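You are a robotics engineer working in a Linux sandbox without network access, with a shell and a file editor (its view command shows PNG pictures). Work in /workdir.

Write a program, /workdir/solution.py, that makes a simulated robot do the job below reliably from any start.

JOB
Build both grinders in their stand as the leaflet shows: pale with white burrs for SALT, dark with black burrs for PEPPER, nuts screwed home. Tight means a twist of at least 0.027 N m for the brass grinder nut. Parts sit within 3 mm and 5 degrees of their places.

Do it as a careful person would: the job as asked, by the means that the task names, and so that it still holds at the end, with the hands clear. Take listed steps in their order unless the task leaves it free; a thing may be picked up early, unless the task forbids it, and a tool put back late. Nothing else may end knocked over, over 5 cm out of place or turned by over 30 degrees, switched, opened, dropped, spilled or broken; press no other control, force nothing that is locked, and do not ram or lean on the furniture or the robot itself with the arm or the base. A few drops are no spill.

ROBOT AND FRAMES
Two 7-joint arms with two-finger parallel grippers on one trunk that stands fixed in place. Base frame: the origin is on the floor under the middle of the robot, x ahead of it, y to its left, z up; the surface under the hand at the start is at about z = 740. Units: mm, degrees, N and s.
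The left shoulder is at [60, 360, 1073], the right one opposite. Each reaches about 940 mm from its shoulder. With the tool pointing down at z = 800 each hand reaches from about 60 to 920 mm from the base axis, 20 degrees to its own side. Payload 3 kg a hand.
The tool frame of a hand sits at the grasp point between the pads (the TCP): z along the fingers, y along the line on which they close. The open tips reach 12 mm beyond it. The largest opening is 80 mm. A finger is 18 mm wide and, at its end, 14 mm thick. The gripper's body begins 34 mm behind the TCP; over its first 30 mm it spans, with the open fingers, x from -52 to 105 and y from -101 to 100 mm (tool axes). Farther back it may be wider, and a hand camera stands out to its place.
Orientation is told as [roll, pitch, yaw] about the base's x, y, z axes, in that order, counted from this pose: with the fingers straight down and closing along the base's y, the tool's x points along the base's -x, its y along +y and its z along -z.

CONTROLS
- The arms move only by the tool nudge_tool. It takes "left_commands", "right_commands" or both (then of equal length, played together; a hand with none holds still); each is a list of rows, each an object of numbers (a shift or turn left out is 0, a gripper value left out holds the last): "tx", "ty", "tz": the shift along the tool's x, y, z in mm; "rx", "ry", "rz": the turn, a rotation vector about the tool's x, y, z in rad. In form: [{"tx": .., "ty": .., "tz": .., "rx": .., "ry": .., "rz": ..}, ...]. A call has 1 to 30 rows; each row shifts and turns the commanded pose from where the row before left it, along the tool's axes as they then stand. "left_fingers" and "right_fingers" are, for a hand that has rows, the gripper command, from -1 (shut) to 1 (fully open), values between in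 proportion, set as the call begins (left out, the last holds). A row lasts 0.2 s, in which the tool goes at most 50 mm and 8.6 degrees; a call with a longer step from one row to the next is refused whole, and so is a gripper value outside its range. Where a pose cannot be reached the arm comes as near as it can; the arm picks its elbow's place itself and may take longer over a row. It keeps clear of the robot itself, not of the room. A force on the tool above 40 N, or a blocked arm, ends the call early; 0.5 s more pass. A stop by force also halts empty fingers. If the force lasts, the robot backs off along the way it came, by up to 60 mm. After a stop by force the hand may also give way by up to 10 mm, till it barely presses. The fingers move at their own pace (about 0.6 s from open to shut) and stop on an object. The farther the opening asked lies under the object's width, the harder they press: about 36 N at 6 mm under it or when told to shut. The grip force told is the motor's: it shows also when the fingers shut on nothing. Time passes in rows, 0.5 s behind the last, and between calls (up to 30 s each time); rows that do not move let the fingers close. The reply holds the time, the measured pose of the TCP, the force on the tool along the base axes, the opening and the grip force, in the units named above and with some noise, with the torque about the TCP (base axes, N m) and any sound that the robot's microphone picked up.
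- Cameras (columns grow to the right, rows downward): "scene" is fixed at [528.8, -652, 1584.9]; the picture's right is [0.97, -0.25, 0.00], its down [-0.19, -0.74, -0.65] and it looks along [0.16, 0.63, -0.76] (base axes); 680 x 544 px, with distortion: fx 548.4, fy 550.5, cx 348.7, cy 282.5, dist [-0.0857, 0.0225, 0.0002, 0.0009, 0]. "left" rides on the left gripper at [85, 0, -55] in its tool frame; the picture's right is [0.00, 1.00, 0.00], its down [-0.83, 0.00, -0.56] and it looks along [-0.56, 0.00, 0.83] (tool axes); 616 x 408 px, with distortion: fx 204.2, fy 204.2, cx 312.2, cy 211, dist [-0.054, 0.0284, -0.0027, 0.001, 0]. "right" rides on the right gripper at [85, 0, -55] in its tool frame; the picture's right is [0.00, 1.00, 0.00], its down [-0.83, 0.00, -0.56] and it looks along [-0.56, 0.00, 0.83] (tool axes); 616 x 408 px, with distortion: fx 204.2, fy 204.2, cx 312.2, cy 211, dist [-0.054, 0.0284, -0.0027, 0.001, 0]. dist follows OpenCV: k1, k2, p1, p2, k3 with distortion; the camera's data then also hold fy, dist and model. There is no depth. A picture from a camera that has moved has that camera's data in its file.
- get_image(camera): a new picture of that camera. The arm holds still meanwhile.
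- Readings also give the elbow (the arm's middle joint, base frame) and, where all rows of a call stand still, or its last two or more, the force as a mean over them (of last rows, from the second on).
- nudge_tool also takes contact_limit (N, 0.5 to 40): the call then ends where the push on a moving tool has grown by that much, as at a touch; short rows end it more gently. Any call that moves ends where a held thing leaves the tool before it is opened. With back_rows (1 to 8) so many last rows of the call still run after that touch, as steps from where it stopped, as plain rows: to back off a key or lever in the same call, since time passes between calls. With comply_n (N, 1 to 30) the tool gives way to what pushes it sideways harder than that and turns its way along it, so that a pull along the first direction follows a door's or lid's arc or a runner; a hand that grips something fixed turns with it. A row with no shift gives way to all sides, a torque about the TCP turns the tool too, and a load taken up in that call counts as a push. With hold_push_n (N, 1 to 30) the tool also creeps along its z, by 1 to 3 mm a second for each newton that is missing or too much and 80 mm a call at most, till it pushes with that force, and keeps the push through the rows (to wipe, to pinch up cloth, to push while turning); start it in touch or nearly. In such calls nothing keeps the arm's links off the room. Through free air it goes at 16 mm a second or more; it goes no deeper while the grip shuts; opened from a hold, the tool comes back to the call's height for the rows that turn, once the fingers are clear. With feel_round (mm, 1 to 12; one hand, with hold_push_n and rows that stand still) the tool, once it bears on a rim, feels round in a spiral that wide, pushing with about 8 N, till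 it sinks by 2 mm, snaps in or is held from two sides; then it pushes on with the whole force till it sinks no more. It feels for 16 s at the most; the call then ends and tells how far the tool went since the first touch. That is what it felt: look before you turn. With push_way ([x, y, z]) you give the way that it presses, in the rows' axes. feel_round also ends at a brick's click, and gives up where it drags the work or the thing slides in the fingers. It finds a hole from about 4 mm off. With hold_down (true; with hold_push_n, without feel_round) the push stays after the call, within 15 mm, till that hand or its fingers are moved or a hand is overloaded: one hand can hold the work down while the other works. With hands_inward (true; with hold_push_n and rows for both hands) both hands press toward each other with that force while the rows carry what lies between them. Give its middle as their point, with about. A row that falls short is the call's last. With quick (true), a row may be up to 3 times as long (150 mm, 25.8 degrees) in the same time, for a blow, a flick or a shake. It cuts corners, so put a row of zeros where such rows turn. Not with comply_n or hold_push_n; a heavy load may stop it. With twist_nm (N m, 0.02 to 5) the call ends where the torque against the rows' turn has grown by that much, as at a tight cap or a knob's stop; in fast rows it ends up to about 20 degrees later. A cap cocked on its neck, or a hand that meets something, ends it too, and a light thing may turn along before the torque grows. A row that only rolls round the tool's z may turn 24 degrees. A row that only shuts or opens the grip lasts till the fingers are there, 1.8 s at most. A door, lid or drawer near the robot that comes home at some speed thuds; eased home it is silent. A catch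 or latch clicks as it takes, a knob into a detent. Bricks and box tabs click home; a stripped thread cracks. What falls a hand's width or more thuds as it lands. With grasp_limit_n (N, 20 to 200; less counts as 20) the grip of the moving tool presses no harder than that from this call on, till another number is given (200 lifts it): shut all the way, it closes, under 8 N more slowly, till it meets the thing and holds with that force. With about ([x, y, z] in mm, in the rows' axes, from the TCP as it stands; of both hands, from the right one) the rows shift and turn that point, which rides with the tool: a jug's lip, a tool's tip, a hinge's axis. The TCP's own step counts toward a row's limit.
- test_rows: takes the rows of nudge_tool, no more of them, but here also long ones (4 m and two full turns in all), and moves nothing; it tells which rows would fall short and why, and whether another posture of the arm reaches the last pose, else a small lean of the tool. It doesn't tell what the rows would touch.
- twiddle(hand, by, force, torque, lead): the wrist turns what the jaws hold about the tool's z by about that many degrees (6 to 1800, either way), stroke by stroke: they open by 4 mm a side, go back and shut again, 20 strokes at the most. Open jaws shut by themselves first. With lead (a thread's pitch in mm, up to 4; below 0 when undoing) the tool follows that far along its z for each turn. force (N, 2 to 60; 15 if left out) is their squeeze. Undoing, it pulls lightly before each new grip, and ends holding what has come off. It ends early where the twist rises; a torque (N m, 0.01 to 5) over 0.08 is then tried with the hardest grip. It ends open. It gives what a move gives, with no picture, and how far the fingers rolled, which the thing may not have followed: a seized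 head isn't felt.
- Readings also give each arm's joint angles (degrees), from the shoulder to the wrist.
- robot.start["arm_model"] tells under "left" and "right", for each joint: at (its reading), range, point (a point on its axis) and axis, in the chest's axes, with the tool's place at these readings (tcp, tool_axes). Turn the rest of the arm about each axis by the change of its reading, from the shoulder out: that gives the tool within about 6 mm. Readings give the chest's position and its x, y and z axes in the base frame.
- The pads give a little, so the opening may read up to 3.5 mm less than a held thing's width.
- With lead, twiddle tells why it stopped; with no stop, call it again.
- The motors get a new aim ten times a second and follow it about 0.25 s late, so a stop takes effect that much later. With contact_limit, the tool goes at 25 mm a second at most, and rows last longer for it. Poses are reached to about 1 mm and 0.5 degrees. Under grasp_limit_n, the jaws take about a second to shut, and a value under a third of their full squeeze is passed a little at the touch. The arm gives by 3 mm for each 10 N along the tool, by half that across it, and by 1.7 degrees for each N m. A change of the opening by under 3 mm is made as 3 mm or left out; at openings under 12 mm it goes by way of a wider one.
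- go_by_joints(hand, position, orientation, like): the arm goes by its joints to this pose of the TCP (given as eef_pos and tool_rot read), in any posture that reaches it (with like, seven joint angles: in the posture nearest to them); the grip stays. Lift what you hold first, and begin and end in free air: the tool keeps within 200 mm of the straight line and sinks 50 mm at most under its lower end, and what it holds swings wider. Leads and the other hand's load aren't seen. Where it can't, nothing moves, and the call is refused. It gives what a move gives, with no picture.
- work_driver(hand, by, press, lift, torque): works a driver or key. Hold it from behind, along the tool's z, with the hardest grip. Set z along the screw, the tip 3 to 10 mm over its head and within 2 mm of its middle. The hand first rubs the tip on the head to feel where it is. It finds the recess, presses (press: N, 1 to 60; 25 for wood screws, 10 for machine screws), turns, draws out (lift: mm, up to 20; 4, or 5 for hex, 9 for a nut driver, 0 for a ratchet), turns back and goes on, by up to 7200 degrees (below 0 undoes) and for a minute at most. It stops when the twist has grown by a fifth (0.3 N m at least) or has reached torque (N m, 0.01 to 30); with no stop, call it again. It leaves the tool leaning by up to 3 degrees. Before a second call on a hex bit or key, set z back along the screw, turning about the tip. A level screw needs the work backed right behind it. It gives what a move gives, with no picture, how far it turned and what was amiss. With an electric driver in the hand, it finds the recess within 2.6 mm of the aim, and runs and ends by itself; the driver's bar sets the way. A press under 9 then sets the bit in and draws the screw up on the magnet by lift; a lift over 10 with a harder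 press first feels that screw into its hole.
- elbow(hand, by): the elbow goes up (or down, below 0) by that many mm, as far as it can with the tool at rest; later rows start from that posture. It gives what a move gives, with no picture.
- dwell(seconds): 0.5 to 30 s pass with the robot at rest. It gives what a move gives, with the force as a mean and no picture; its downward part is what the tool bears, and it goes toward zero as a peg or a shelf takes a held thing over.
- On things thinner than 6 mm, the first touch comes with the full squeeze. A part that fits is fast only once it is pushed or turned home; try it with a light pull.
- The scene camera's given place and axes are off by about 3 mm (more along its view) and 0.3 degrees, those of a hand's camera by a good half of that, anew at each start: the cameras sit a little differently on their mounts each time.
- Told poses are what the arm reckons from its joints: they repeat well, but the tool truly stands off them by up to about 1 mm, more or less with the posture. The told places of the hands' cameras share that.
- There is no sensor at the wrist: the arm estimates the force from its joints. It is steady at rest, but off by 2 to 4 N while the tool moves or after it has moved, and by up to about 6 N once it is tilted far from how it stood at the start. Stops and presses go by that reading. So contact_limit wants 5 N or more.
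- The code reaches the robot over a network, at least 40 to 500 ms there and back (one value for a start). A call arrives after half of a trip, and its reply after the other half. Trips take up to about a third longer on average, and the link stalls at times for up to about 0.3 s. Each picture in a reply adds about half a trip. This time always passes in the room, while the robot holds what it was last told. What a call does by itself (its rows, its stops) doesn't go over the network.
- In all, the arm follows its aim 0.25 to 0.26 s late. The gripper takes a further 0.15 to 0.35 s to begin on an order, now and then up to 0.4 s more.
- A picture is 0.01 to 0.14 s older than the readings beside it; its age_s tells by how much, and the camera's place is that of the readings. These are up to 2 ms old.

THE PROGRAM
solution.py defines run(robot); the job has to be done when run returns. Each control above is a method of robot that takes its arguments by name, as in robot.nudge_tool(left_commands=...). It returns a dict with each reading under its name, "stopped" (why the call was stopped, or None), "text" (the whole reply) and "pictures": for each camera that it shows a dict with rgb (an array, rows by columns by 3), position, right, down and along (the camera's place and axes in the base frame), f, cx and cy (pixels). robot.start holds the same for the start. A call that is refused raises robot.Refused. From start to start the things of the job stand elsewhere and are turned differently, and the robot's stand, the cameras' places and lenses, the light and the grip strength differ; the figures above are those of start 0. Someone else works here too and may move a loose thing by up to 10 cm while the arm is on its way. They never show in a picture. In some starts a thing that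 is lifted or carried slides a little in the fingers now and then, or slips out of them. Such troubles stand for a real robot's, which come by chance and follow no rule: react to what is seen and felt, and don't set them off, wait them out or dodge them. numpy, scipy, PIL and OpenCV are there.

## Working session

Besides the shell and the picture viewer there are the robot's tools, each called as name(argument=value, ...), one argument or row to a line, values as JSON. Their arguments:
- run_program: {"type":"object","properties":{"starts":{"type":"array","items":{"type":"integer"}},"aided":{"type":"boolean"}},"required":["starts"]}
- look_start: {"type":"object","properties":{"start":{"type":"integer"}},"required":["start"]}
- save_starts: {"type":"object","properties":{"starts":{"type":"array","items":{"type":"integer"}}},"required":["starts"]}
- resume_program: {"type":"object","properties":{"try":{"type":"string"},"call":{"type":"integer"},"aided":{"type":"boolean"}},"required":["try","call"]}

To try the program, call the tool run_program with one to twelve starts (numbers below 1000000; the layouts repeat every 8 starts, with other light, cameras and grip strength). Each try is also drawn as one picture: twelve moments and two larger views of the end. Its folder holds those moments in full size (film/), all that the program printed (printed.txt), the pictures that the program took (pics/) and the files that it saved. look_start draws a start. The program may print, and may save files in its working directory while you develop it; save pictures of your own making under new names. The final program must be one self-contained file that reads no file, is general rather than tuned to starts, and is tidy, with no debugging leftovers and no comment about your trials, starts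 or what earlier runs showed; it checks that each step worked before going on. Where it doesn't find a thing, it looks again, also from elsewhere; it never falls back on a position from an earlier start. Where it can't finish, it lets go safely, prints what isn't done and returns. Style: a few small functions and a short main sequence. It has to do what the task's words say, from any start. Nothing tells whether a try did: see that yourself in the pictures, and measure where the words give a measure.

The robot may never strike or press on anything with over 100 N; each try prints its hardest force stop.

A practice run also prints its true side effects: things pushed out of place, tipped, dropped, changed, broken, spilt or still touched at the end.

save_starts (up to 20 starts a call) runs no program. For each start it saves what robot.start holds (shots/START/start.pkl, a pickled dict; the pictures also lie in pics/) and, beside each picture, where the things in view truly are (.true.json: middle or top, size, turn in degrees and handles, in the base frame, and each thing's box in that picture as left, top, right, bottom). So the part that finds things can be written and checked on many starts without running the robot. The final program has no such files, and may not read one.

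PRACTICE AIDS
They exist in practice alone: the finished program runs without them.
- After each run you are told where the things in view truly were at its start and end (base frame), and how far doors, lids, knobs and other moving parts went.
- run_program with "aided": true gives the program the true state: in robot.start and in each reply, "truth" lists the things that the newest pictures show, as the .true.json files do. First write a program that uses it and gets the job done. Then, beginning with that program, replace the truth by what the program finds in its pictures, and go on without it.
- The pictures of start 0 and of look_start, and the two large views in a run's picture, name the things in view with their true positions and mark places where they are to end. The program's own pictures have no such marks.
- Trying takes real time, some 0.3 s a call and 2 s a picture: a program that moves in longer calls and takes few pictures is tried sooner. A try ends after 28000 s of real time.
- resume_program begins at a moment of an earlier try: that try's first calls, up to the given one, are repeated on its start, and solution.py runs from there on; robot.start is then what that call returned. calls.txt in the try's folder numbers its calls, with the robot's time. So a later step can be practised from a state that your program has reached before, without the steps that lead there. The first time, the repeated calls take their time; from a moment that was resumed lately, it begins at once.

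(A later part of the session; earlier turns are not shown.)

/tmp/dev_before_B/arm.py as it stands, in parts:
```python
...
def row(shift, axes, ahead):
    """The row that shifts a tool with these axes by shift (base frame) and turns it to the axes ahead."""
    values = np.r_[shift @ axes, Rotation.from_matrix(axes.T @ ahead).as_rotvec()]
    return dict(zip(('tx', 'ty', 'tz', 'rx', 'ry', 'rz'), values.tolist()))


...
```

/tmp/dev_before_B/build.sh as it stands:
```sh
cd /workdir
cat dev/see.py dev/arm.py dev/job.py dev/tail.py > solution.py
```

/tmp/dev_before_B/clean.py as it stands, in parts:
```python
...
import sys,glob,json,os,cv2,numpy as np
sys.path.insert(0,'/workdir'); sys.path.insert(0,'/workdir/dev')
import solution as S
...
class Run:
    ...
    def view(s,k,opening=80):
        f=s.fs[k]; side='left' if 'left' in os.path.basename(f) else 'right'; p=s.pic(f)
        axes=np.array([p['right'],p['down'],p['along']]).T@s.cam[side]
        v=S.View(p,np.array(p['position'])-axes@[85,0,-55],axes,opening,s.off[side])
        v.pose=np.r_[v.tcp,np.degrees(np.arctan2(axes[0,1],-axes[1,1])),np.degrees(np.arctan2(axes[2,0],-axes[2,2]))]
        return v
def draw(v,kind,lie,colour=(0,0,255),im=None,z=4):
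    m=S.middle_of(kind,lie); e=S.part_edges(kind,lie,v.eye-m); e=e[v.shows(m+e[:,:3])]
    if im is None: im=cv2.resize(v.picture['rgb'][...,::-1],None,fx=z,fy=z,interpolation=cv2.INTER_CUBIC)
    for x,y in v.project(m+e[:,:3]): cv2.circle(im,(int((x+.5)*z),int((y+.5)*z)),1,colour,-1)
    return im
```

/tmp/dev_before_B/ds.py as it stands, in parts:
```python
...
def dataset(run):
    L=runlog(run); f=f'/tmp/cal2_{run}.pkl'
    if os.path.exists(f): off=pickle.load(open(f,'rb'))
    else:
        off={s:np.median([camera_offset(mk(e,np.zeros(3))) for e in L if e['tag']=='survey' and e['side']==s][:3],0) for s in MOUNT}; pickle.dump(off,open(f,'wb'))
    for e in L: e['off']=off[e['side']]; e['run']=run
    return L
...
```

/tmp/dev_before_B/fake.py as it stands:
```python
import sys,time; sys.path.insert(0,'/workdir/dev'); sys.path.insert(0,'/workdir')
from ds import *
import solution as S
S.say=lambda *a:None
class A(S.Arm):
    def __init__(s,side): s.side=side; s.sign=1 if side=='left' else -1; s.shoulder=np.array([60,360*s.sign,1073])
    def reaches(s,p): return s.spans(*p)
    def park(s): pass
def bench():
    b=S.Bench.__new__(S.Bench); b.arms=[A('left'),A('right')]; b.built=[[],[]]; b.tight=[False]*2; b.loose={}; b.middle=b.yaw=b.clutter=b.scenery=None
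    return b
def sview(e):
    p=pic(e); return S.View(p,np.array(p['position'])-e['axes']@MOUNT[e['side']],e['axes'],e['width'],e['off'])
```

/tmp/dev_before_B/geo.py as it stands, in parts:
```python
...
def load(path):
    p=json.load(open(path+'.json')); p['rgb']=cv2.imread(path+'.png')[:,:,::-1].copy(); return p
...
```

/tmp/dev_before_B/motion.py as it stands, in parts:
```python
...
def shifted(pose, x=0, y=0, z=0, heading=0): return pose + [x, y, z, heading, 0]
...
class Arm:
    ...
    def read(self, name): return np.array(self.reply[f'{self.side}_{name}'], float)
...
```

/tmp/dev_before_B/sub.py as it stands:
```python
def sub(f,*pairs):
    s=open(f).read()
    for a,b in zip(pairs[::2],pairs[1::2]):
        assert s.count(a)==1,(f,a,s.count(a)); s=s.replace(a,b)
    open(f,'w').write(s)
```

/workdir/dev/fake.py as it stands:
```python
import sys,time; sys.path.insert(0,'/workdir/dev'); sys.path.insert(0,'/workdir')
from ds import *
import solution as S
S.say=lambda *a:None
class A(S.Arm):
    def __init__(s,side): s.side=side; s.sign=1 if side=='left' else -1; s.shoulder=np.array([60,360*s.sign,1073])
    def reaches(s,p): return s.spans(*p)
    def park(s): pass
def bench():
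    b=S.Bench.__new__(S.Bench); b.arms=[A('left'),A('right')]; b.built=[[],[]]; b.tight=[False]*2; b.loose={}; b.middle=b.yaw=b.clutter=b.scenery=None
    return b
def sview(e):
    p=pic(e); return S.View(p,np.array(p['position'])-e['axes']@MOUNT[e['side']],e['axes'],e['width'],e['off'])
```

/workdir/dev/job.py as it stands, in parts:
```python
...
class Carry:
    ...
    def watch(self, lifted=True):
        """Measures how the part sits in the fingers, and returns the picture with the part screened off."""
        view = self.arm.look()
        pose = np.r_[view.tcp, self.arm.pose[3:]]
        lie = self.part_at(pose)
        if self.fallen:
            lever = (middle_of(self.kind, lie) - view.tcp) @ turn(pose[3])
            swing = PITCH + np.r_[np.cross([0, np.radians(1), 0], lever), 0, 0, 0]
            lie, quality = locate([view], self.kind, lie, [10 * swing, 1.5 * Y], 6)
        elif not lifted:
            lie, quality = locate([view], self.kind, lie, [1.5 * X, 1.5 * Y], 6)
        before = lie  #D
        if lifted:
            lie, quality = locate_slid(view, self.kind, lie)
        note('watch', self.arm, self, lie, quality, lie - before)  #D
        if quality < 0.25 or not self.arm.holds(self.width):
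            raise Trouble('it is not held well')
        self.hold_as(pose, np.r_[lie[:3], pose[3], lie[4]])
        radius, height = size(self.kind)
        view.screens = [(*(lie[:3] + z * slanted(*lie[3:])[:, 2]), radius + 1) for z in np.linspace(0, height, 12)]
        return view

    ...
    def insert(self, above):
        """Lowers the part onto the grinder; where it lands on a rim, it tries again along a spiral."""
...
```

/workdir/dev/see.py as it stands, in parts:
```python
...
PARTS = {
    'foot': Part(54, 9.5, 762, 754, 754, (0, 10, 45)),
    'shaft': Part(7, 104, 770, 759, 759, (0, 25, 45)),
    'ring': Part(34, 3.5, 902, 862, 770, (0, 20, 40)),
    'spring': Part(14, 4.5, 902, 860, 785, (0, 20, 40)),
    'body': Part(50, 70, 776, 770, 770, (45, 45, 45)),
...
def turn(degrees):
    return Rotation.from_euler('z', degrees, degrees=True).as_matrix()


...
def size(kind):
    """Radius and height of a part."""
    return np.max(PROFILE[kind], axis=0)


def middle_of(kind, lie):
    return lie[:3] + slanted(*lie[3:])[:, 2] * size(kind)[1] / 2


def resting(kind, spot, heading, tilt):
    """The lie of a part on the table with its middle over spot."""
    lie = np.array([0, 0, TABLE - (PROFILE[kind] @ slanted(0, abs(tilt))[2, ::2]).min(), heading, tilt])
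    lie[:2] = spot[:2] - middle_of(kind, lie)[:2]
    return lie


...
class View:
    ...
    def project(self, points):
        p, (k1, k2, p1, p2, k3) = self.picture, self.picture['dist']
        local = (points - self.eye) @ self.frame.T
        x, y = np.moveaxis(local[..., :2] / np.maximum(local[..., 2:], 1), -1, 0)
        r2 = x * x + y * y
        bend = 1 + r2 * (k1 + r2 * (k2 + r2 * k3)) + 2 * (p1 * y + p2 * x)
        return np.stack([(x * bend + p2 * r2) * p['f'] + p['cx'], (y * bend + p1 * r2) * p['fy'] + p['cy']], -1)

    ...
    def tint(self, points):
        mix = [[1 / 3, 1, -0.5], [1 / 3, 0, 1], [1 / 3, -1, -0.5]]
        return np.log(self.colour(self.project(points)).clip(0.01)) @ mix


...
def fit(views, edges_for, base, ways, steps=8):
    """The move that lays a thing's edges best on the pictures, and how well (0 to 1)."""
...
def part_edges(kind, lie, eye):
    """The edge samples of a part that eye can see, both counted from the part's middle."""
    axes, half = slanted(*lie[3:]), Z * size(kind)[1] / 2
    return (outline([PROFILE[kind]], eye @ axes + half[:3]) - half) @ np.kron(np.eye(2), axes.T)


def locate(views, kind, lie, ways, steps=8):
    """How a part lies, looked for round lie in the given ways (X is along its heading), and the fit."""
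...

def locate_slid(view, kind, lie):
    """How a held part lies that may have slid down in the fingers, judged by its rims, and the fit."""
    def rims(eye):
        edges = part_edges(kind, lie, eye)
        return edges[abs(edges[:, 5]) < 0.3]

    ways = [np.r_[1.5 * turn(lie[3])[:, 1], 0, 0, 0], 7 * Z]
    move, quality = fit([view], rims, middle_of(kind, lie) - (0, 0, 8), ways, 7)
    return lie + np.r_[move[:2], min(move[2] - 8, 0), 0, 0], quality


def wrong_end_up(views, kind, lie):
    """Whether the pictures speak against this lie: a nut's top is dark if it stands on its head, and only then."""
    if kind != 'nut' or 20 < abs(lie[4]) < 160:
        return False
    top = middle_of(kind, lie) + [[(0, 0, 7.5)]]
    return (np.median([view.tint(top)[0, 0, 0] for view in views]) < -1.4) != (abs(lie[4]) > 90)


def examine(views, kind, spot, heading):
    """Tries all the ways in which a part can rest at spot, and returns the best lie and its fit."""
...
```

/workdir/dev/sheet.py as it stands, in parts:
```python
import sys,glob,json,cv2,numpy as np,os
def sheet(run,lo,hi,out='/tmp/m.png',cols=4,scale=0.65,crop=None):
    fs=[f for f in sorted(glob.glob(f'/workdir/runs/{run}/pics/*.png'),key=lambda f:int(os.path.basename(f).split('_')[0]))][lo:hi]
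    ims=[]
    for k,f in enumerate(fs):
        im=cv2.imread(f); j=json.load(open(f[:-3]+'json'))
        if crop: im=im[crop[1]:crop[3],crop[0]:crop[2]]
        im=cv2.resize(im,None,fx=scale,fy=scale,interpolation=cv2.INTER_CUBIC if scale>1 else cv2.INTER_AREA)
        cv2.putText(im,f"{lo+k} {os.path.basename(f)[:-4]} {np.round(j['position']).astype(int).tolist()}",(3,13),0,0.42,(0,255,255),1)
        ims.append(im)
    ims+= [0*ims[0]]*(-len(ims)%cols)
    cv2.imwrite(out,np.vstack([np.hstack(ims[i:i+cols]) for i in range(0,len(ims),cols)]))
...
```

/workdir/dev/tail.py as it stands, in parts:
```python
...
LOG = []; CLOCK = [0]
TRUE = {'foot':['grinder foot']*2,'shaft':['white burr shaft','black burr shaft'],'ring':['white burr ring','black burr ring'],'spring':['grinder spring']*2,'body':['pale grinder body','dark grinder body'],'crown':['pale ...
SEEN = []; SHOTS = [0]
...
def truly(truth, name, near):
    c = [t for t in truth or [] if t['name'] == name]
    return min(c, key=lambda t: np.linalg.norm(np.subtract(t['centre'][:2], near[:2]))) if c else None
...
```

```bash
cd /workdir && cat > /tmp/v7.py <<'EOF'
import sys; sys.path.insert(0,"/workdir/dev")
from clean import *
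import pickle
D=pickle.load(open('/tmp/v5_0.pkl','rb'))+pickle.load(open('/tmp/v5_1.pkl','rb'))
K=list(S.PARTS); res={k:[] for k in K}
for run,middle,yaw,checks in sorted(D,key=lambda d:d[0]):
    if run[-2:] in ('51',): checks=checks[:3]
    if run[-2:]=='46': checks=checks[:4]+checks[5:]
    if run[-2:]=='53': checks=checks[:13]
    R=Run(run)
    for n,(k,i,pose) in enumerate(checks[:14]):
        kind=K[n//2]; w=S.PARTS[kind].width-1; vs=[R.view(j,w) for j in (k-3,k-2,k-1)]
        v=vs[0]; lie=np.r_[v.tcp[:2],740+7*(kind=='shaft'),v.pose[3],0]
        lie,q0=S.locate([v],kind,lie,[1.5*S.X,1.5*S.Y],6); hold=(lie[:3]-v.tcp)@S.turn(v.pose[3]); h0=hold.copy(); o=[]
        for v in vs[1:]:
            lie,q=S.locate_slid(v,kind,np.r_[v.tcp+S.turn(v.pose[3])@hold,v.pose[3],0]); hold=(lie[:3]-v.tcp)@S.turn(v.pose[3]); o+=[hold[2]-h0[2],q]
        res[kind].append((run[-2:],i,round(h0[0],1),round(float(q0),2),*np.round(o,2).tolist()))
for k in K:
    a=np.array([r[2:] for r in res[k]],float)
    print(k,'x0',np.quantile(a[:,0],[0,.5,1]),'q0 min',a[:,1].min(),'far q min',a[:,3].min(),'near q min',a[:,5].min(),'total slide quantiles',np.quantile(a[:,4],[0,.1,.25,.5,1]))
    for r in res[k]:
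        if r[6]<-1.6 or min(r[3],r[5],r[7])<0.33: print('     ',[x if isinstance(x,str) else float(x) for x in r])
EOF
python /tmp/v7.py > /tmp/a0.txt &
cat > /tmp/v8.py <<'EOF'
import sys; sys.path.insert(0,'/workdir/dev')
from fake import *
import glob,itertools
runs=[os.path.basename(os.path.dirname(f)) for f in sorted(glob.glob('/workdir/runs/02[6-9]_*/log.pkl'))]
for run in runs:
    L=dataset(run)
    groups=[]
    for isclose,g in itertools.groupby(L,key=lambda e:e['tag']=='close'):
        if isclose:
            g=list(g); cur=[g[0]]
            for e in g[1:]:
                if np.linalg.norm(e['pose'][:2]-cur[0]['pose'][:2])<5: cur.append(e)
                else: groups.append(cur); cur=[e]
            groups.append(cur)
    for g in groups:
        t=S.truly(g[0]['truth'],'brass grinder nut',g[0]['pose'])
        if t is None or np.linalg.norm(np.subtract(t['centre'][:2],g[0]['pose'][:2]))>12: continue
        vs=[sview(e) for e in g]; lie,q=S.examine(vs,'nut',np.add(t['centre'],(2,-2,0)),0)
        print(run,len(vs),'true',t['tilt'],'found',lie[4].round(),round(q,2),(S.middle_of('nut',lie)-t['centre']).round(1),np.round([float(v.tint((S.middle_of('nut',lie)+(0,0,7.5))[None,None])[0,0,0]) for v in vs],1),flush=True)
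EOF
python /tmp/v8.py; wait; cat /tmp/a0.txt
```

```text
026_start18 4 true 180 found 180.0 0.5 [-0.2  0.1  0.3] [-2.7 -3.  -2.6 -2.4]
026_start18 4 true 180 found 178.0 0.33 [-0.2 -0.8  0.2] [-0.8 -2.9 -3.  -2.9]
026_start20 4 true 87 found 88.0 0.48 [-0.5  0.7  0.5] [-0.6 -0.1 -0.8 -0.8]
026_start20 4 true 0 found 86.0 0.4 [-0.6  0.8  1.4] [-0.7 -0.3 -0.8 -0.7]
026_start22 4 true 88 found 88.0 0.51 [0.2 1.1 1.2] [-0.1 -0.7 -0.7 -0.5]
026_start22 4 true 0 found 0.0 0.54 [-0.5  0.6  0.5] [ 0.1 -0.2 -0.3 -0.4]
026_start23 4 true 180 found 179.0 0.5 [-0.8  0.8  0.4] [-2.8 -2.8 -2.5 -2.9]
026_start23 4 true 0 found 0.0 0.58 [ 0.1 -0.5  0.5] [ 0.3 -0.2 -0.4 -0.3]
027_start11 4 true 90 found 89.0 0.47 [-0.5  0.8 -0.1] [-0.4 -0.3 -0.3 -0.5]
027_start11 4 true 88 found 89.0 0.46 [-0.4  0.1  0.2] [ 0.1 -0.3 -0.5 -0.4]
027_start11 4 true 86 found 85.0 0.46 [-0.2  0.7 -0.2] [ 0.1 -0.  -0.6 -0.4]
027_start11 4 true 86 found 88.0 0.47 [-0.2  0.4  0.5] [-0.5 -0.  -0.4 -0.5]
027_start11 4 true 88 found 92.0 0.45 [-1.   0.5  0.6] [-0.1 -0.5 -0.5 -0.3]
027_start11 4 true 180 found 182.0 0.49 [-0.2  0.6  0.9] [-2.6 -2.8 -2.1 -1.9]
027_start11 4 true 90 found 88.0 0.46 [ 0.1 -0.1  0.2] [-0.3 -0.5 -0.2 -0.5]
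027_start11 4 true 90 found 90.0 0.45 [0.2 0.5 0.5] [-0.  -0.2 -0.6 -0.3]
027_start11 4 true 90 found 91.0 0.46 [0.2 0.9 0. ] [-0.5 -0.2 -0.2 -0.6]
foot x0 [-1.5 -0.   0.8] q0 min 0.39 far q min 0.38 near q min 0.4 total slide quantiles [-2.83 -1.48 -0.52 -0.11  0.  ]
      ['38', 1.0, -0.2, 0.41, -1.65, 0.41, -1.65, 0.4]
      ['52', 1.0, 0.2, 0.51, -0.1, 0.46, -1.79, 0.48]
      ['54', 1.0, -0.7, 0.42, -0.92, 0.42, -2.83, 0.4]
      ['55', 0.0, -0.2, 0.44, -0.07, 0.48, -1.79, 0.45]
shaft x0 [-1.5 -0.3  1.7] q0 min 0.41 far q min 0.43 near q min 0.42 total slide quantiles [-12.02  -2.71  -2.45  -2.04   0.  ]
      ['36', 0.0, 0.1, 0.51, -2.47, 0.51, -2.49, 0.58]
      ['36', 1.0, -0.7, 0.47, -1.9, 0.51, -4.12, 0.43]
      ['37', 0.0, -0.8, 0.49, -2.42, 0.52, -2.42, 0.59]
      ['37', 1.0, -0.4, 0.47, -0.0, 0.58, -2.0, 0.47]
      ['38', 0.0, -0.1, 0.48, -2.43, 0.47, -2.47, 0.52]
      ['38', 1.0, -0.8, 0.41, -2.13, 0.51, -2.13, 0.46]
      ['39', 0.0, -1.0, 0.51, -2.17, 0.47, -2.17, 0.53]
      ['39', 1.0, -0.3, 0.49, -1.81, 0.51, -1.97, 0.42]
      ['40', 0.0, 0.6, 0.5, -0.39, 0.49, -3.09, 0.54]
      ['41', 0.0, -1.2, 0.54, -1.31, 0.5, -2.07, 0.6]
      ['41', 1.0, -1.1, 0.46, -1.82, 0.54, -1.82, 0.49]
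      ['42', 0.0, -1.5, 0.48, -2.57, 0.51, -2.61, 0.52]
      ['42', 1.0, 1.3, 0.47, -1.89, 0.48, -2.0, 0.43]
      ['43', 0.0, 0.8, 0.46, -2.12, 0.49, -2.19, 0.56]
      ['43', 1.0, 0.0, 0.43, -2.04, 0.49, -2.04, 0.49]
      ['44', 1.0, -1.3, 0.47, -1.62, 0.51, -1.62, 0.46]
      ['45', 0.0, -1.5, 0.46, -2.02, 0.43, -2.04, 0.56]
      ['46', 0.0, -0.6, 0.5, -2.37, 0.51, -2.37, 0.53]
      ['46', 1.0, -1.0, 0.44, 0.0, 0.56, -2.15, 0.49]
      ['47', 0.0, 0.3, 0.5, -1.75, 0.51, -6.69, 0.53]
      ['47', 1.0, 0.4, 0.47, -1.53, 0.48, -1.65, 0.48]
      ['48', 0.0, 1.7, 0.49, -2.14, 0.5, -2.51, 0.55]
      ['48', 1.0, 0.9, 0.45, -2.49, 0.5, -2.49, 0.5]
      ['49', 1.0, -1.0, 0.44, -1.63, 0.47, -1.63, 0.43]
      ['50', 0.0, -1.3, 0.48, -2.34, 0.46, -2.58, 0.54]
      ['51', 0.0, 0.1, 0.5, -9.0, 0.51, -12.02, 0.55]
      ['52', 0.0, -0.6, 0.44, -1.81, 0.43, -1.81, 0.52]
      ['53', 1.0, -0.5, 0.44, 0.0, 0.57, -1.9, 0.43]
      ['54', 1.0, -0.4, 0.46, 0.0, 0.57, -2.3, 0.45]
      ['55', 1.0, 0.0, 0.5, -1.78, 0.55, -1.92, 0.47]
ring x0 [-1.5 -0.4  0.6] q0 min 0.31 far q min 0.38 near q min 0.39 total slide quantiles [-11.57  -0.51  -0.28  -0.14   0.  ]
      ['50', 1.0, -0.3, 0.31, -0.27, 0.54, -0.27, 0.55]
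      ['53', 1.0, -0.2, 0.32, -11.53, 0.57, -11.57, 0.55]
spring x0 [-1.7  -0.15  1.8 ] q0 min 0.33 far q min 0.35 near q min 0.37 total slide quantiles [-14.71  -6.18  -3.    -0.44   0.  ]
      ['37', 1.0, -0.9, 0.48, -0.53, 0.47, -2.53, 0.44]
      ['40', 1.0, 0.5, 0.54, -0.34, 0.45, -7.27, 0.41]
      ['41', 1.0, 1.2, 0.4, -4.25, 0.42, -10.51, 0.39]
      ['42', 0.0, 0.7, 0.35, -2.19, 0.37, -3.25, 0.47]
      ['43', 1.0, 0.8, 0.39, -1.51, 0.37, -4.42, 0.43]
      ['44', 1.0, 0.4, 0.43, -0.59, 0.53, -2.21, 0.46]
      ['47', 0.0, 0.1, 0.43, -0.36, 0.46, -3.16, 0.42]
      ['47', 1.0, 0.5, 0.45, -3.71, 0.45, -14.71, 0.37]
      ['50', 0.0, 1.7, 0.34, -2.15, 0.35, -3.33, 0.41]
      ['53', 0.0, 0.1, 0.57, -5.02, 0.44, -10.3, 0.4]
      ['53', 1.0, -0.6, 0.44, -0.86, 0.46, -4.92, 0.43]
      ['55', 1.0, -0.6, 0.38, -3.71, 0.44, -5.71, 0.44]
body x0 [-1.4   0.35  1.2 ] q0 min 0.4 far q min 0.33 near q min 0.25 total slide quantiles [-14.88  -1.97  -0.81  -0.47   0.  ]
      ['40', 1.0, -0.1, 0.49, -0.34, 0.53, -3.19, 0.35]
      ['48', 0.0, -0.0, 0.52, 0.0, 0.33, -14.88, 0.25]
      ['49', 1.0, 0.5, 0.49, -1.29, 0.5, -3.29, 0.37]
      ['53', 1.0, -0.5, 0.51, -4.49, 0.45, -4.49, 0.35]
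crown x0 [-0.9  0.1  1.9] q0 min 0.45 far q min 0.48 near q min 0.47 total slide quantiles [-1.04 -0.16  0.    0.    0.  ]
nut x0 [-1.3 -0.3  1.1] q0 min 0.42 far q min 0.4 near q min 0.37 total slide quantiles [-9.8  -0.7  -0.55 -0.32  0.  ]
      ['37', 0.0, -0.0, 0.48, -0.51, 0.46, -9.8, 0.37]
```

```bash
cd /workdir && python - <<'EOF'
import sys; sys.path.insert(0,'/workdir/dev')
from sub import sub
sub('dev/see.py',
'''    ways = [np.r_[1.5 * turn(lie[3])[:, 1], 0, 0, 0], 7 * Z]
    move, quality = fit([view], rims, middle_of(kind, lie) - (0, 0, 8), ways, 7)
    return lie + np.r_[move[:2], min(move[2] - 8, 0), 0, 0], quality
''','''    middle, across = middle_of(kind, lie), np.r_[1.5 * turn(lie[3])[:, 1], 0, 0, 0]
    move, quality = fit([view], rims, middle, [across])
    slide, better = fit([view], rims, middle - (0, 0, 7), [across, 7 * Z], 7)
    DBG[:] = slide[2] - 7, better - quality  #D
    if slide[2] < 6 and better > quality + 0.04:
        move, quality = slide - 7 * Z, better
    return shifted(lie, *move[:3]), quality
''')
open('dev/tail.py','a').write('DBG = [0, 0]\n')
EOF
sh dev/build.sh; sed -i 's/o+=\[hold\[2\]-h0\[2\],q\]/o+=[hold[2]-h0[2],q]; o2=S.DBG[:]; dbg.append((run[-2:],i,kind,len(o)\/\/2,round(o2[0],1),round(float(o2[1]),2)))/; s/^K=list(S.PARTS);/dbg=[]; K=list(S.PARTS);/; s/if run\[-2:\] in (.51.,): checks=checks\[:3\]/if run[-2:]=="51": checks=checks[:3]+[(38,1,0)]/' /tmp/v7.py; cat >> /tmp/v7.py <<'EOF'
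print([d for d in dbg if d[4]<-1 and d[5]>0.02])
EOF
python /tmp/v7.py > /tmp/a0.txt &
cat > /tmp/v9.py <<'EOF'
import sys; sys.path.insert(0,'/workdir/dev')
from fake import *
import clean,itertools
rows=[]
for run,nth in (('026_start20',1),('026_start18',1)):
    L=[e for e in dataset(run) if e['tag']=='close']; groups=[]
    for e in L:
        if groups and np.linalg.norm(e['pose'][:2]-groups[-1][0]['pose'][:2])<5: groups[-1].append(e)
        else: groups.append([e])
    G=[g for g in groups if (t:=S.truly(g[0]['truth'],'brass grinder nut',g[0]['pose'])) and np.linalg.norm(np.subtract(t['centre'][:2],g[0]['pose'][:2]))<12]
    g=G[nth]; t=S.truly(g[0]['truth'],'brass grinder nut',g[0]['pose']); print(t)
    vs=[sview(e) for e in g]; lie,q=S.examine(vs,'nut',np.add(t['centre'],(2,-2,0)),0); row=[]
    print([round(float(S.locate([v],'nut',S.resting('nut',np.array(t['centre']),0,t['tilt']),[S.X,S.Y],2)[1]),2) for v in vs])
    for v in vs:
        im=clean.draw(v,'nut',lie); c=np.int32(v.project(np.array(t['centre']))*4); row.append(im[c[1]-160:c[1]+160,c[0]-160:c[0]+160])
    rows.append(np.hstack(row))
cv2.imwrite('/tmp/m.png',np.vstack(rows))
EOF
python /tmp/v9.py; wait; cat /tmp/a0.txt
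```

```text
{'name': 'brass grinder nut', 'centre': [638.0, -283.0, 748.0], 'size': [20.0, 20.0, 17.0], 'yaw': -89.0, 'tilt': 0, 'foot_top_z': [740.0, 757.0]}
[0.3, 0.47, 0.32, 0.51]
{'name': 'brass grinder nut', 'centre': [578.0, -261.0, 748.0], 'size': [20.0, 20.0, 17.0], 'yaw': 159.0, 'tilt': 180, 'foot_top_z': [740.0, 757.0]}
[0.14, 0.45, 0.36, 0.39]
foot x0 [-1.5 -0.   0.8] q0 min 0.39 far q min 0.38 near q min 0.4 total slide quantiles [-1.69  0.    0.    0.    0.  ]
      ['38', 1.0, -0.2, 0.41, -1.69, 0.41, -1.69, 0.4]
shaft x0 [-1.5 -0.2  1.7] q0 min 0.41 far q min 0.4 near q min 0.43 total slide quantiles [-10.12  -2.1    0.     0.     0.  ]
      ['41', 0.0, -1.2, 0.54, -0.0, 0.47, -2.07, 0.6]
      ['47', 0.0, 0.3, 0.5, -1.79, 0.51, -6.66, 0.53]
      ['50', 0.0, -1.3, 0.48, 0.0, 0.45, -2.39, 0.54]
      ['51', 0.0, 0.1, 0.5, -9.0, 0.51, -9.0, 0.57]
      ['51', 1.0, 0.7, 0.44, -10.12, 0.52, -10.12, 0.47]
      ['52', 0.0, -0.6, 0.44, 0.0, 0.4, -1.68, 0.51]
ring x0 [-1.5 -0.4  0.6] q0 min 0.31 far q min 0.37 near q min 0.39 total slide quantiles [-11.53   0.     0.     0.     0.  ]
      ['50', 1.0, -0.3, 0.31, -0.0, 0.54, -0.0, 0.54]
      ['53', 1.0, -0.2, 0.32, -11.53, 0.57, -11.53, 0.56]
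spring x0 [-1.7  -0.15  1.8 ] q0 min 0.33 far q min 0.33 near q min 0.41 total slide quantiles [0. 0. 0. 0. 0.]
body x0 [-1.4   0.35  1.2 ] q0 min 0.4 far q min 0.32 near q min 0.25 total slide quantiles [-4.49  0.    0.    0.    0.  ]
      ['40', 1.0, -0.1, 0.49, 0.0, 0.52, -3.21, 0.35]
      ['48', 0.0, -0.0, 0.52, 0.0, 0.32, 0.0, 0.25]
      ['49', 1.0, 0.5, 0.49, -0.0, 0.5, -3.19, 0.37]
      ['53', 1.0, -0.5, 0.51, -4.49, 0.45, -4.49, 0.34]
crown x0 [-0.9  0.1  1.9] q0 min 0.45 far q min 0.48 near q min 0.46 total slide quantiles [-1.  0.  0.  0.  0.]
nut x0 [-1.3 -0.3  1.1] q0 min 0.42 far q min 0.42 near q min 0.44 total slide quantiles [0. 0. 0. 0. 0.]
[('38', 1, 'foot', 1, np.float64(-1.7), 0.04), ('39', 1, 'body', 1, np.float64(-1.1), 0.03), ('40', 1, 'body', 2, np.float64(-3.2), 0.08), ('41', 0, 'shaft', 1, np.float64(-1.3), 0.03), ('41', 0, 'shaft', 2, np.float64(-2.1), 0.15), ('41', 1, 'shaft', 2, np.float64(-1.6), 0.03), ('47', 0, 'shaft', 1, np.float64(-1.8), 0.05), ('47', 0, 'shaft', 2, np.float64(-4.9), 0.09), ('48', 0, 'shaft', 1, np.float64(-2.1), 0.03), ('49', 1, 'body', 2, np.float64(-3.2), 0.08), ('50', 0, 'shaft', 2, np.float64(-2.4), 0.11), ('51', 0, 'shaft', 1, np.float64(-9.0), 0.17), ('51', 1, 'shaft', 1, np.float64(-10.1), 0.15), ('52', 0, 'shaft', 1, np.float64(-1.8), 0.03), ('52', 0, 'shaft', 2, np.float64(-1.7), 0.05), ('53', 1, 'ring', 1, np.float64(-11.5), 0.4), ('53', 1, 'body', 1, np.float64(-4.5), 0.15)]
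```

View /tmp/m.png

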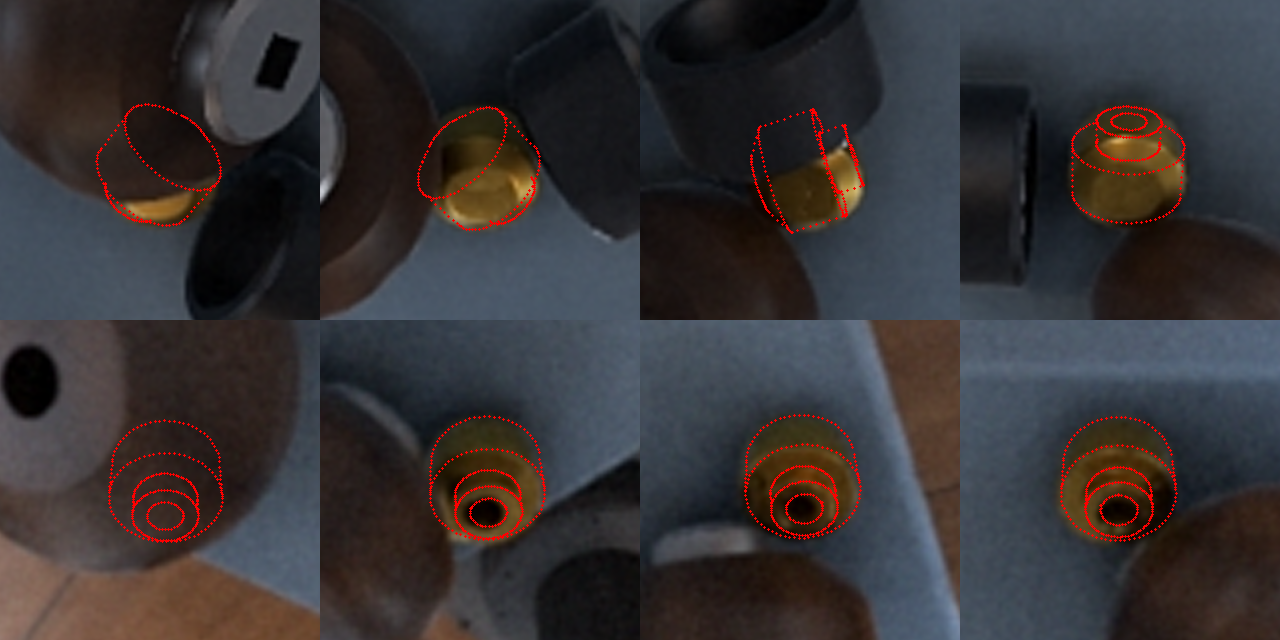

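```bash
cd /workdir && cat > /tmp/v10.py <<'EOF'
import sys; sys.path.insert(0,"/workdir/dev")
from clean import *
import pickle
X,Y,Z=S.X,S.Y,S.Z
def three(view,kind,lie):
    def rims(eye):
        e=S.part_edges(kind,lie,eye); return e[abs(e[:,5])<0.3]
    m=S.middle_of(kind,lie); T=S.turn(lie[3]); ac=np.r_[1.5*T[:,1],0,0,0]; al=np.r_[1.5*T[:,0],0,0,0]
    _,q0=S.fit([view],rims,m,[ac]); a,q1=S.fit([view],rims,m,[al,ac],6); b,q2=S.fit([view],rims,m-(0,0,7),[ac,7*Z],7)
    return float(q0),float(a[:3]@T[:,0]),float(q1),float(b[2]-7),float(q2)
D=pickle.load(open('/tmp/v5_0.pkl','rb'))+pickle.load(open('/tmp/v5_1.pkl','rb'))
K=list(S.PARTS); out=[]
for run,middle,yaw,checks in sorted(D,key=lambda d:d[0])[int(sys.argv[1])::2]:
    if run[-2:]=='51': checks=checks[:3]+[(38,1,0)]
    if run[-2:]=='46': checks=checks[:4]+checks[5:]
    if run[-2:]=='53': checks=checks[:13]+[(126,1,0)]
    R=Run(run)
    for n,(k,i,pose) in enumerate(checks[:14]):
        kind=K[n//2]; w=S.PARTS[kind].width-1; vs=[R.view(j,w) for j in (k-3,k-2,k-1)]
        v=vs[0]; lie=np.r_[v.tcp[:2],740+7*(kind=='shaft'),v.pose[3],0]
        lie,q0=S.locate([v],kind,lie,[1.5*S.X,1.5*S.Y],6); hold=(lie[:3]-v.tcp)@S.turn(v.pose[3])
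        r=[three(v,kind,np.r_[v.tcp+S.turn(v.pose[3])@hold,v.pose[3],0]) for v in vs[1:]]
        if any((x[3]<-1.5 and x[4]>x[2]-0.05 and x[4]>x[0]+0.02) or x[2]>x[0]+0.08 for x in r): print(kind,run[-2:],i,'x0',round(hold[0],1),' | '.join('stay %.2f  x %+.1f %.2f  z %+.1f %.2f'%x for x in r),flush=True)
EOF
python /tmp/v10.py 0 > /tmp/a0.txt & python /tmp/v10.py 1 > /tmp/a1.txt; wait; cat /tmp/a0.txt /tmp/a1.txt | sort
```

```text
body 40 1 x0 -0.1 stay 0.52  x -0.4 0.55  z -0.4 0.53 | stay 0.27  x +1.3 0.44  z -3.2 0.35
body 48 0 x0 -0.0 stay 0.32  x -1.9 0.51  z +1.5 0.35 | stay 0.25  x -1.4 0.42  z -14.8 0.25
body 49 1 x0 0.5 stay 0.50  x -0.4 0.54  z +0.2 0.50 | stay 0.30  x +1.0 0.42  z -3.2 0.37
body 53 1 x0 -0.5 stay 0.30  x +1.4 0.55  z -4.5 0.45 | stay 0.26  x +1.6 0.44  z -4.0 0.36
crown 49 1 x0 0.1 stay 0.40  x +1.4 0.55  z -1.0 0.48 | stay 0.44  x +0.8 0.53  z -1.0 0.50
foot 38 1 x0 -0.2 stay 0.36  x +0.7 0.39  z -1.7 0.41 | stay 0.38  x +0.5 0.39  z -1.7 0.40
nut 53 1 x0 0.7 stay 0.27  x +1.9 0.51  z -2.8 0.51 | stay 0.26  x +1.9 0.46  z -3.1 0.48
ring 53 1 x0 -0.2 stay 0.17  x +1.9 0.22  z -11.5 0.57 | stay 0.16  x +1.9 0.22  z -11.6 0.56
shaft 37 0 x0 -0.8 stay 0.50  x +0.1 0.50  z -2.4 0.52 | stay 0.61  x -0.0 0.61  z +0.2 0.63
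shaft 41 0 x0 -1.2 stay 0.47  x +1.0 0.50  z -1.3 0.50 | stay 0.45  x +1.7 0.62  z -2.1 0.60
shaft 41 1 x0 -1.1 stay 0.53  x -0.1 0.53  z +0.6 0.55 | stay 0.46  x -0.6 0.48  z -1.6 0.49
shaft 47 0 x0 0.3 stay 0.46  x +1.1 0.48  z -1.8 0.51 | stay 0.39  x +1.9 0.51  z -6.7 0.53
shaft 47 1 x0 0.4 stay 0.48  x -0.4 0.50  z +0.7 0.51 | stay 0.46  x -0.7 0.47  z -1.6 0.48
shaft 48 0 x0 1.7 stay 0.47  x +0.2 0.48  z -2.1 0.50 | stay 0.56  x -0.0 0.56  z +0.5 0.58
shaft 50 0 x0 -1.3 stay 0.45  x +0.5 0.47  z +0.2 0.46 | stay 0.43  x +1.9 0.55  z -2.4 0.54
shaft 51 0 x0 0.1 stay 0.34  x +1.9 0.42  z -9.0 0.51 | stay 0.39  x +1.9 0.45  z -9.0 0.57
shaft 51 1 x0 0.7 stay 0.37  x +1.9 0.45  z -10.1 0.52 | stay 0.39  x +1.7 0.42  z -9.6 0.47
shaft 52 0 x0 -0.6 stay 0.40  x +1.6 0.43  z -1.8 0.43 | stay 0.46  x +1.2 0.51  z -1.5 0.51
spring 41 1 x0 1.2 stay 0.43  x -1.2 0.55  z +1.0 0.48 | stay 0.47  x -1.2 0.54  z +0.4 0.48
spring 47 1 x0 0.5 stay 0.44  x -1.2 0.53  z +1.1 0.50 | stay 0.49  x -0.7 0.53  z +0.5 0.53
spring 50 0 x0 1.7 stay 0.33  x -1.7 0.41  z -2.2 0.35 | stay 0.42  x -1.1 0.46  z -1.7 0.43
spring 55 1 x0 -0.6 stay 0.44  x -1.3 0.55  z +1.2 0.53 | stay 0.43  x -0.8 0.49  z -3.7 0.43
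```

```bash
cd /workdir && python - <<'EOF'
import sys,re; sys.path.insert(0,'/workdir/dev')
from sub import sub
s=open('dev/see.py').read()
a=s.index('def locate_slid'); b=s.index('def wrong_end_up')
s=s[:a]+'''def locate_held(view, kind, lie, lifted):
    """How a held part lies, judged by its rims, and the fit. Once lifted, it may have slid down in the fingers."""
    def rims(eye):
        edges = part_edges(kind, lie, eye)
        return edges[abs(edges[:, 5]) < 0.3]

    middle = middle_of(kind, lie)
    along, across = 1.5 * np.array([X, Y]) @ np.kron(np.eye(2), turn(lie[3]).T)
    move, quality = fit([view], rims, middle, [along, across], 6)
    slide, better = fit([view], rims, middle - (0, 0, 7), [across, 7 * Z], 7)
    if lifted and slide[2] < 5.5 and better > quality - 0.04:
        move, quality = slide - 7 * Z, better
    return shifted(lie, *move[:3]), quality


'''+s[b:]
open('dev/see.py','w').write(s)
sub('dev/job.py','''            lie, quality = locate([view], self.kind, lie, [10 * swing, 1.5 * Y], 6)
        elif not lifted:
            lie, quality = locate([view], self.kind, lie, [1.5 * X, 1.5 * Y], 6)
        before = lie  #D
        if lifted:
            lie, quality = locate_slid(view, self.kind, lie)
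''','''            lie, _ = locate([view], self.kind, lie, [10 * swing, 1.5 * Y], 6)
        before = lie  #D
        lie, quality = locate_held(view, self.kind, lie, lifted)
''')
sub('dev/tail.py','DBG = [0, 0]\n','')
EOF
sh dev/build.sh; cat > /tmp/v11.py <<'EOF'
import sys; sys.path.insert(0,'/workdir/dev')
from fake import *
import glob,pickle,functools
runs=[os.path.basename(os.path.dirname(f)) for f in sorted(glob.glob('/workdir/runs/02[5789]_*/log.pkl'))]
out=[]
for run in runs:
    L=dataset(run); hold=None
    for e in L:
        if e['tag']=='low': hold=None
        if e['tag'] not in ('gripped','target','entry'): continue
        kind=e['kind']; v=sview(e); pose=np.r_[v.tcp,e['pose'][3:]]; T=S.turn(pose[3])
        t=S.truly(e['truth'],S.TRUE[kind][e['i']],v.tcp)
        if t is None or t['tilt']>5: 
            if e['tag']=='gripped': hold=None
            continue
        true=(np.array(t['centre'])-[0,0,S.size(kind)[1]/2]-v.tcp)@T
        if e['tag']=='gripped':
            lie=np.r_[v.tcp[:2],740+7*(kind=='shaft'),pose[3],0]
            if abs(lie[2]-v.tcp[2]-true[2])>3 or abs(true[0])>3: hold=None; continue
            lean=pose[4]; first=true
        elif hold is None or np.abs(true-first).max()>20 or abs(pose[4]-lean)>3: continue
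        else: lie=np.r_[v.tcp+T@hold,pose[3],0]
        lie,q=S.locate_held(v,kind,lie,e['tag']!='gripped'); hold=(lie[:3]-v.tcp)@T
        out.append(dict(run=run,kind=kind,tag=e['tag'],err=hold-true,q=q,dz=(true-first)[2]))
for kind in S.PARTS:
    o=[x for x in out if x['kind']==kind and x['tag']=='entry']; E=np.array([x['err'] for x in o])
    print(kind,len(o),'err',E.mean(0),E.std(0),'q min',min(x['q'] for x in out if x['kind']==kind).round(2),[(x['run'],x['err'].round(1).tolist(),x['dz'].round(1)) for x in o if np.abs(x['err']).max()>1.9])
EOF
python /tmp/v11.py > /tmp/a0.txt & sed -i 's/lie,q0=S.locate(\[v\],kind,lie,\[1.5\*S.X,1.5\*S.Y\],6)/lie,q0=S.locate_held(v,kind,lie,False)/; s/S.locate_slid(v,kind,np.r_\[v.tcp+S.turn(v.pose\[3\])@hold,v.pose\[3\],0\])/S.locate_held(v,kind,np.r_[v.tcp+S.turn(v.pose[3])@hold,v.pose[3],0],True)/; s/; o2=S.DBG.*$//; s/checks=checks\[:13\]$/checks=checks[:13]+[(126,1,0)]/' /tmp/v7.py; python /tmp/v7.py; wait; cat /tmp/a0.txt
```

```text
foot x0 [-1.6  0.   0.8] q0 min 0.38 far q min 0.38 near q min 0.4 total slide quantiles [-1.6  0.   0.   0.   0. ]
shaft x0 [-1.5 -0.2  1.8] q0 min 0.43 far q min 0.43 near q min 0.44 total slide quantiles [-9.95 -2.19 -1.71  0.    0.  ]
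      ['37', 0.0, -0.7, 0.52, -2.2, 0.52, -2.2, 0.58]
      ['41', 1.0, -1.4, 0.48, 0.0, 0.53, -1.79, 0.49]
      ['45', 0.0, -1.5, 0.48, -2.09, 0.43, -2.09, 0.55]
      ['47', 0.0, 0.3, 0.51, -1.68, 0.51, -1.68, 0.58]
      ['47', 1.0, 0.5, 0.48, 0.0, 0.5, -2.19, 0.48]
      ['48', 0.0, 1.8, 0.52, -2.0, 0.5, -2.0, 0.54]
      ['50', 0.0, -1.0, 0.5, 0.0, 0.47, -1.95, 0.56]
      ['51', 0.0, 0.4, 0.53, -8.49, 0.52, -8.49, 0.58]
      ['51', 1.0, 0.8, 0.45, -9.95, 0.52, -9.95, 0.48]
      ['52', 0.0, -0.6, 0.47, -1.89, 0.43, -1.89, 0.5]
      ['54', 1.0, -0.4, 0.48, 0.0, 0.55, -2.39, 0.44]
ring x0 [-1.5 -0.4  0.5] q0 min 0.32 far q min 0.38 near q min 0.39 total slide quantiles [-11.   0.   0.   0.   0.]
      ['50', 1.0, -0.1, 0.32, -0.0, 0.54, -0.0, 0.54]
      ['53', 1.0, 0.2, 0.33, -11.0, 0.56, -11.0, 0.55]
spring x0 [-1.7  -0.15  1.7 ] q0 min 0.33 far q min 0.41 near q min 0.46 total slide quantiles [0. 0. 0. 0. 0.]
body x0 [-1.4  0.3  1.2] q0 min 0.42 far q min 0.46 near q min 0.39 total slide quantiles [-1.59  0.    0.    0.    0.  ]
crown x0 [-1.   0.1  1.9] q0 min 0.41 far q min 0.49 near q min 0.46 total slide quantiles [0. 0. 0. 0. 0.]
nut x0 [-1.3 -0.3  1.1] q0 min 0.42 far q min 0.43 near q min 0.45 total slide quantiles [-2.83  0.    0.    0.    0.  ]
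      ['53', 1.0, 0.7, 0.48, -2.83, 0.51, -2.83, 0.49]
[]
foot 62 err [-0.4  0.4  0. ] [0.5 0.6 0.5] q min 0.39 [('025_start15', [-1.4, 0.4, -2.2], np.float64(0.5))]
shaft 42 err [-0.3  0.2 -0.5] [0.5 0.6 1. ] q min 0.43 [('025_start10', [-0.5, 1.9, -2.0], np.float64(-0.2)), ('025_start13', [-1.3, 0.3, -2.0], np.float64(-1.0)), ('025_start8', [-0.2, 0.1, -2.3], np.float64(-0.2)), ('027_start11', [-0.8, 1.1, -2.3], np.float64(-1.0)), ('027_start15', [-0.6, 0.2, -2.6], np.float64(-0.3)), ('027_start9', [-0.5, 0.1, -2.0], np.float64(-0.6))]
ring 45 err [-0.6  0.2 -0. ] [0.5 0.6 0.4] q min 0.34 []
spring 42 err [-0.9  0.1  0.1] [0.7 0.5 0.4] q min 0.3 [('025_start10', [-2.1, 0.7, -0.2], np.float64(0.2)), ('027_start13', [-2.0, -0.4, -0.2], np.float64(0.2)), ('028_start22', [-2.0, 0.5, -0.3], np.float64(0.3)), ('028_start23', [-2.2, -0.6, 0.7], np.float64(-0.7)), ('029_start23', [-2.3, -1.0, 0.3], np.float64(-0.3))]
body 34 err [-0.2  0.2 -0.1] [0.3 0.5 0.6] q min 0.38 [('029_start16', [-0.3, -0.2, -2.0], np.float64(0.4))]
crown 33 err [-0.5  0.   0. ] [0.5 0.4 0.3] q min 0.42 []
nut 27 err [-0.3  0.2 -0.1] [0.4 0.6 0.3] q min 0.38 []
```

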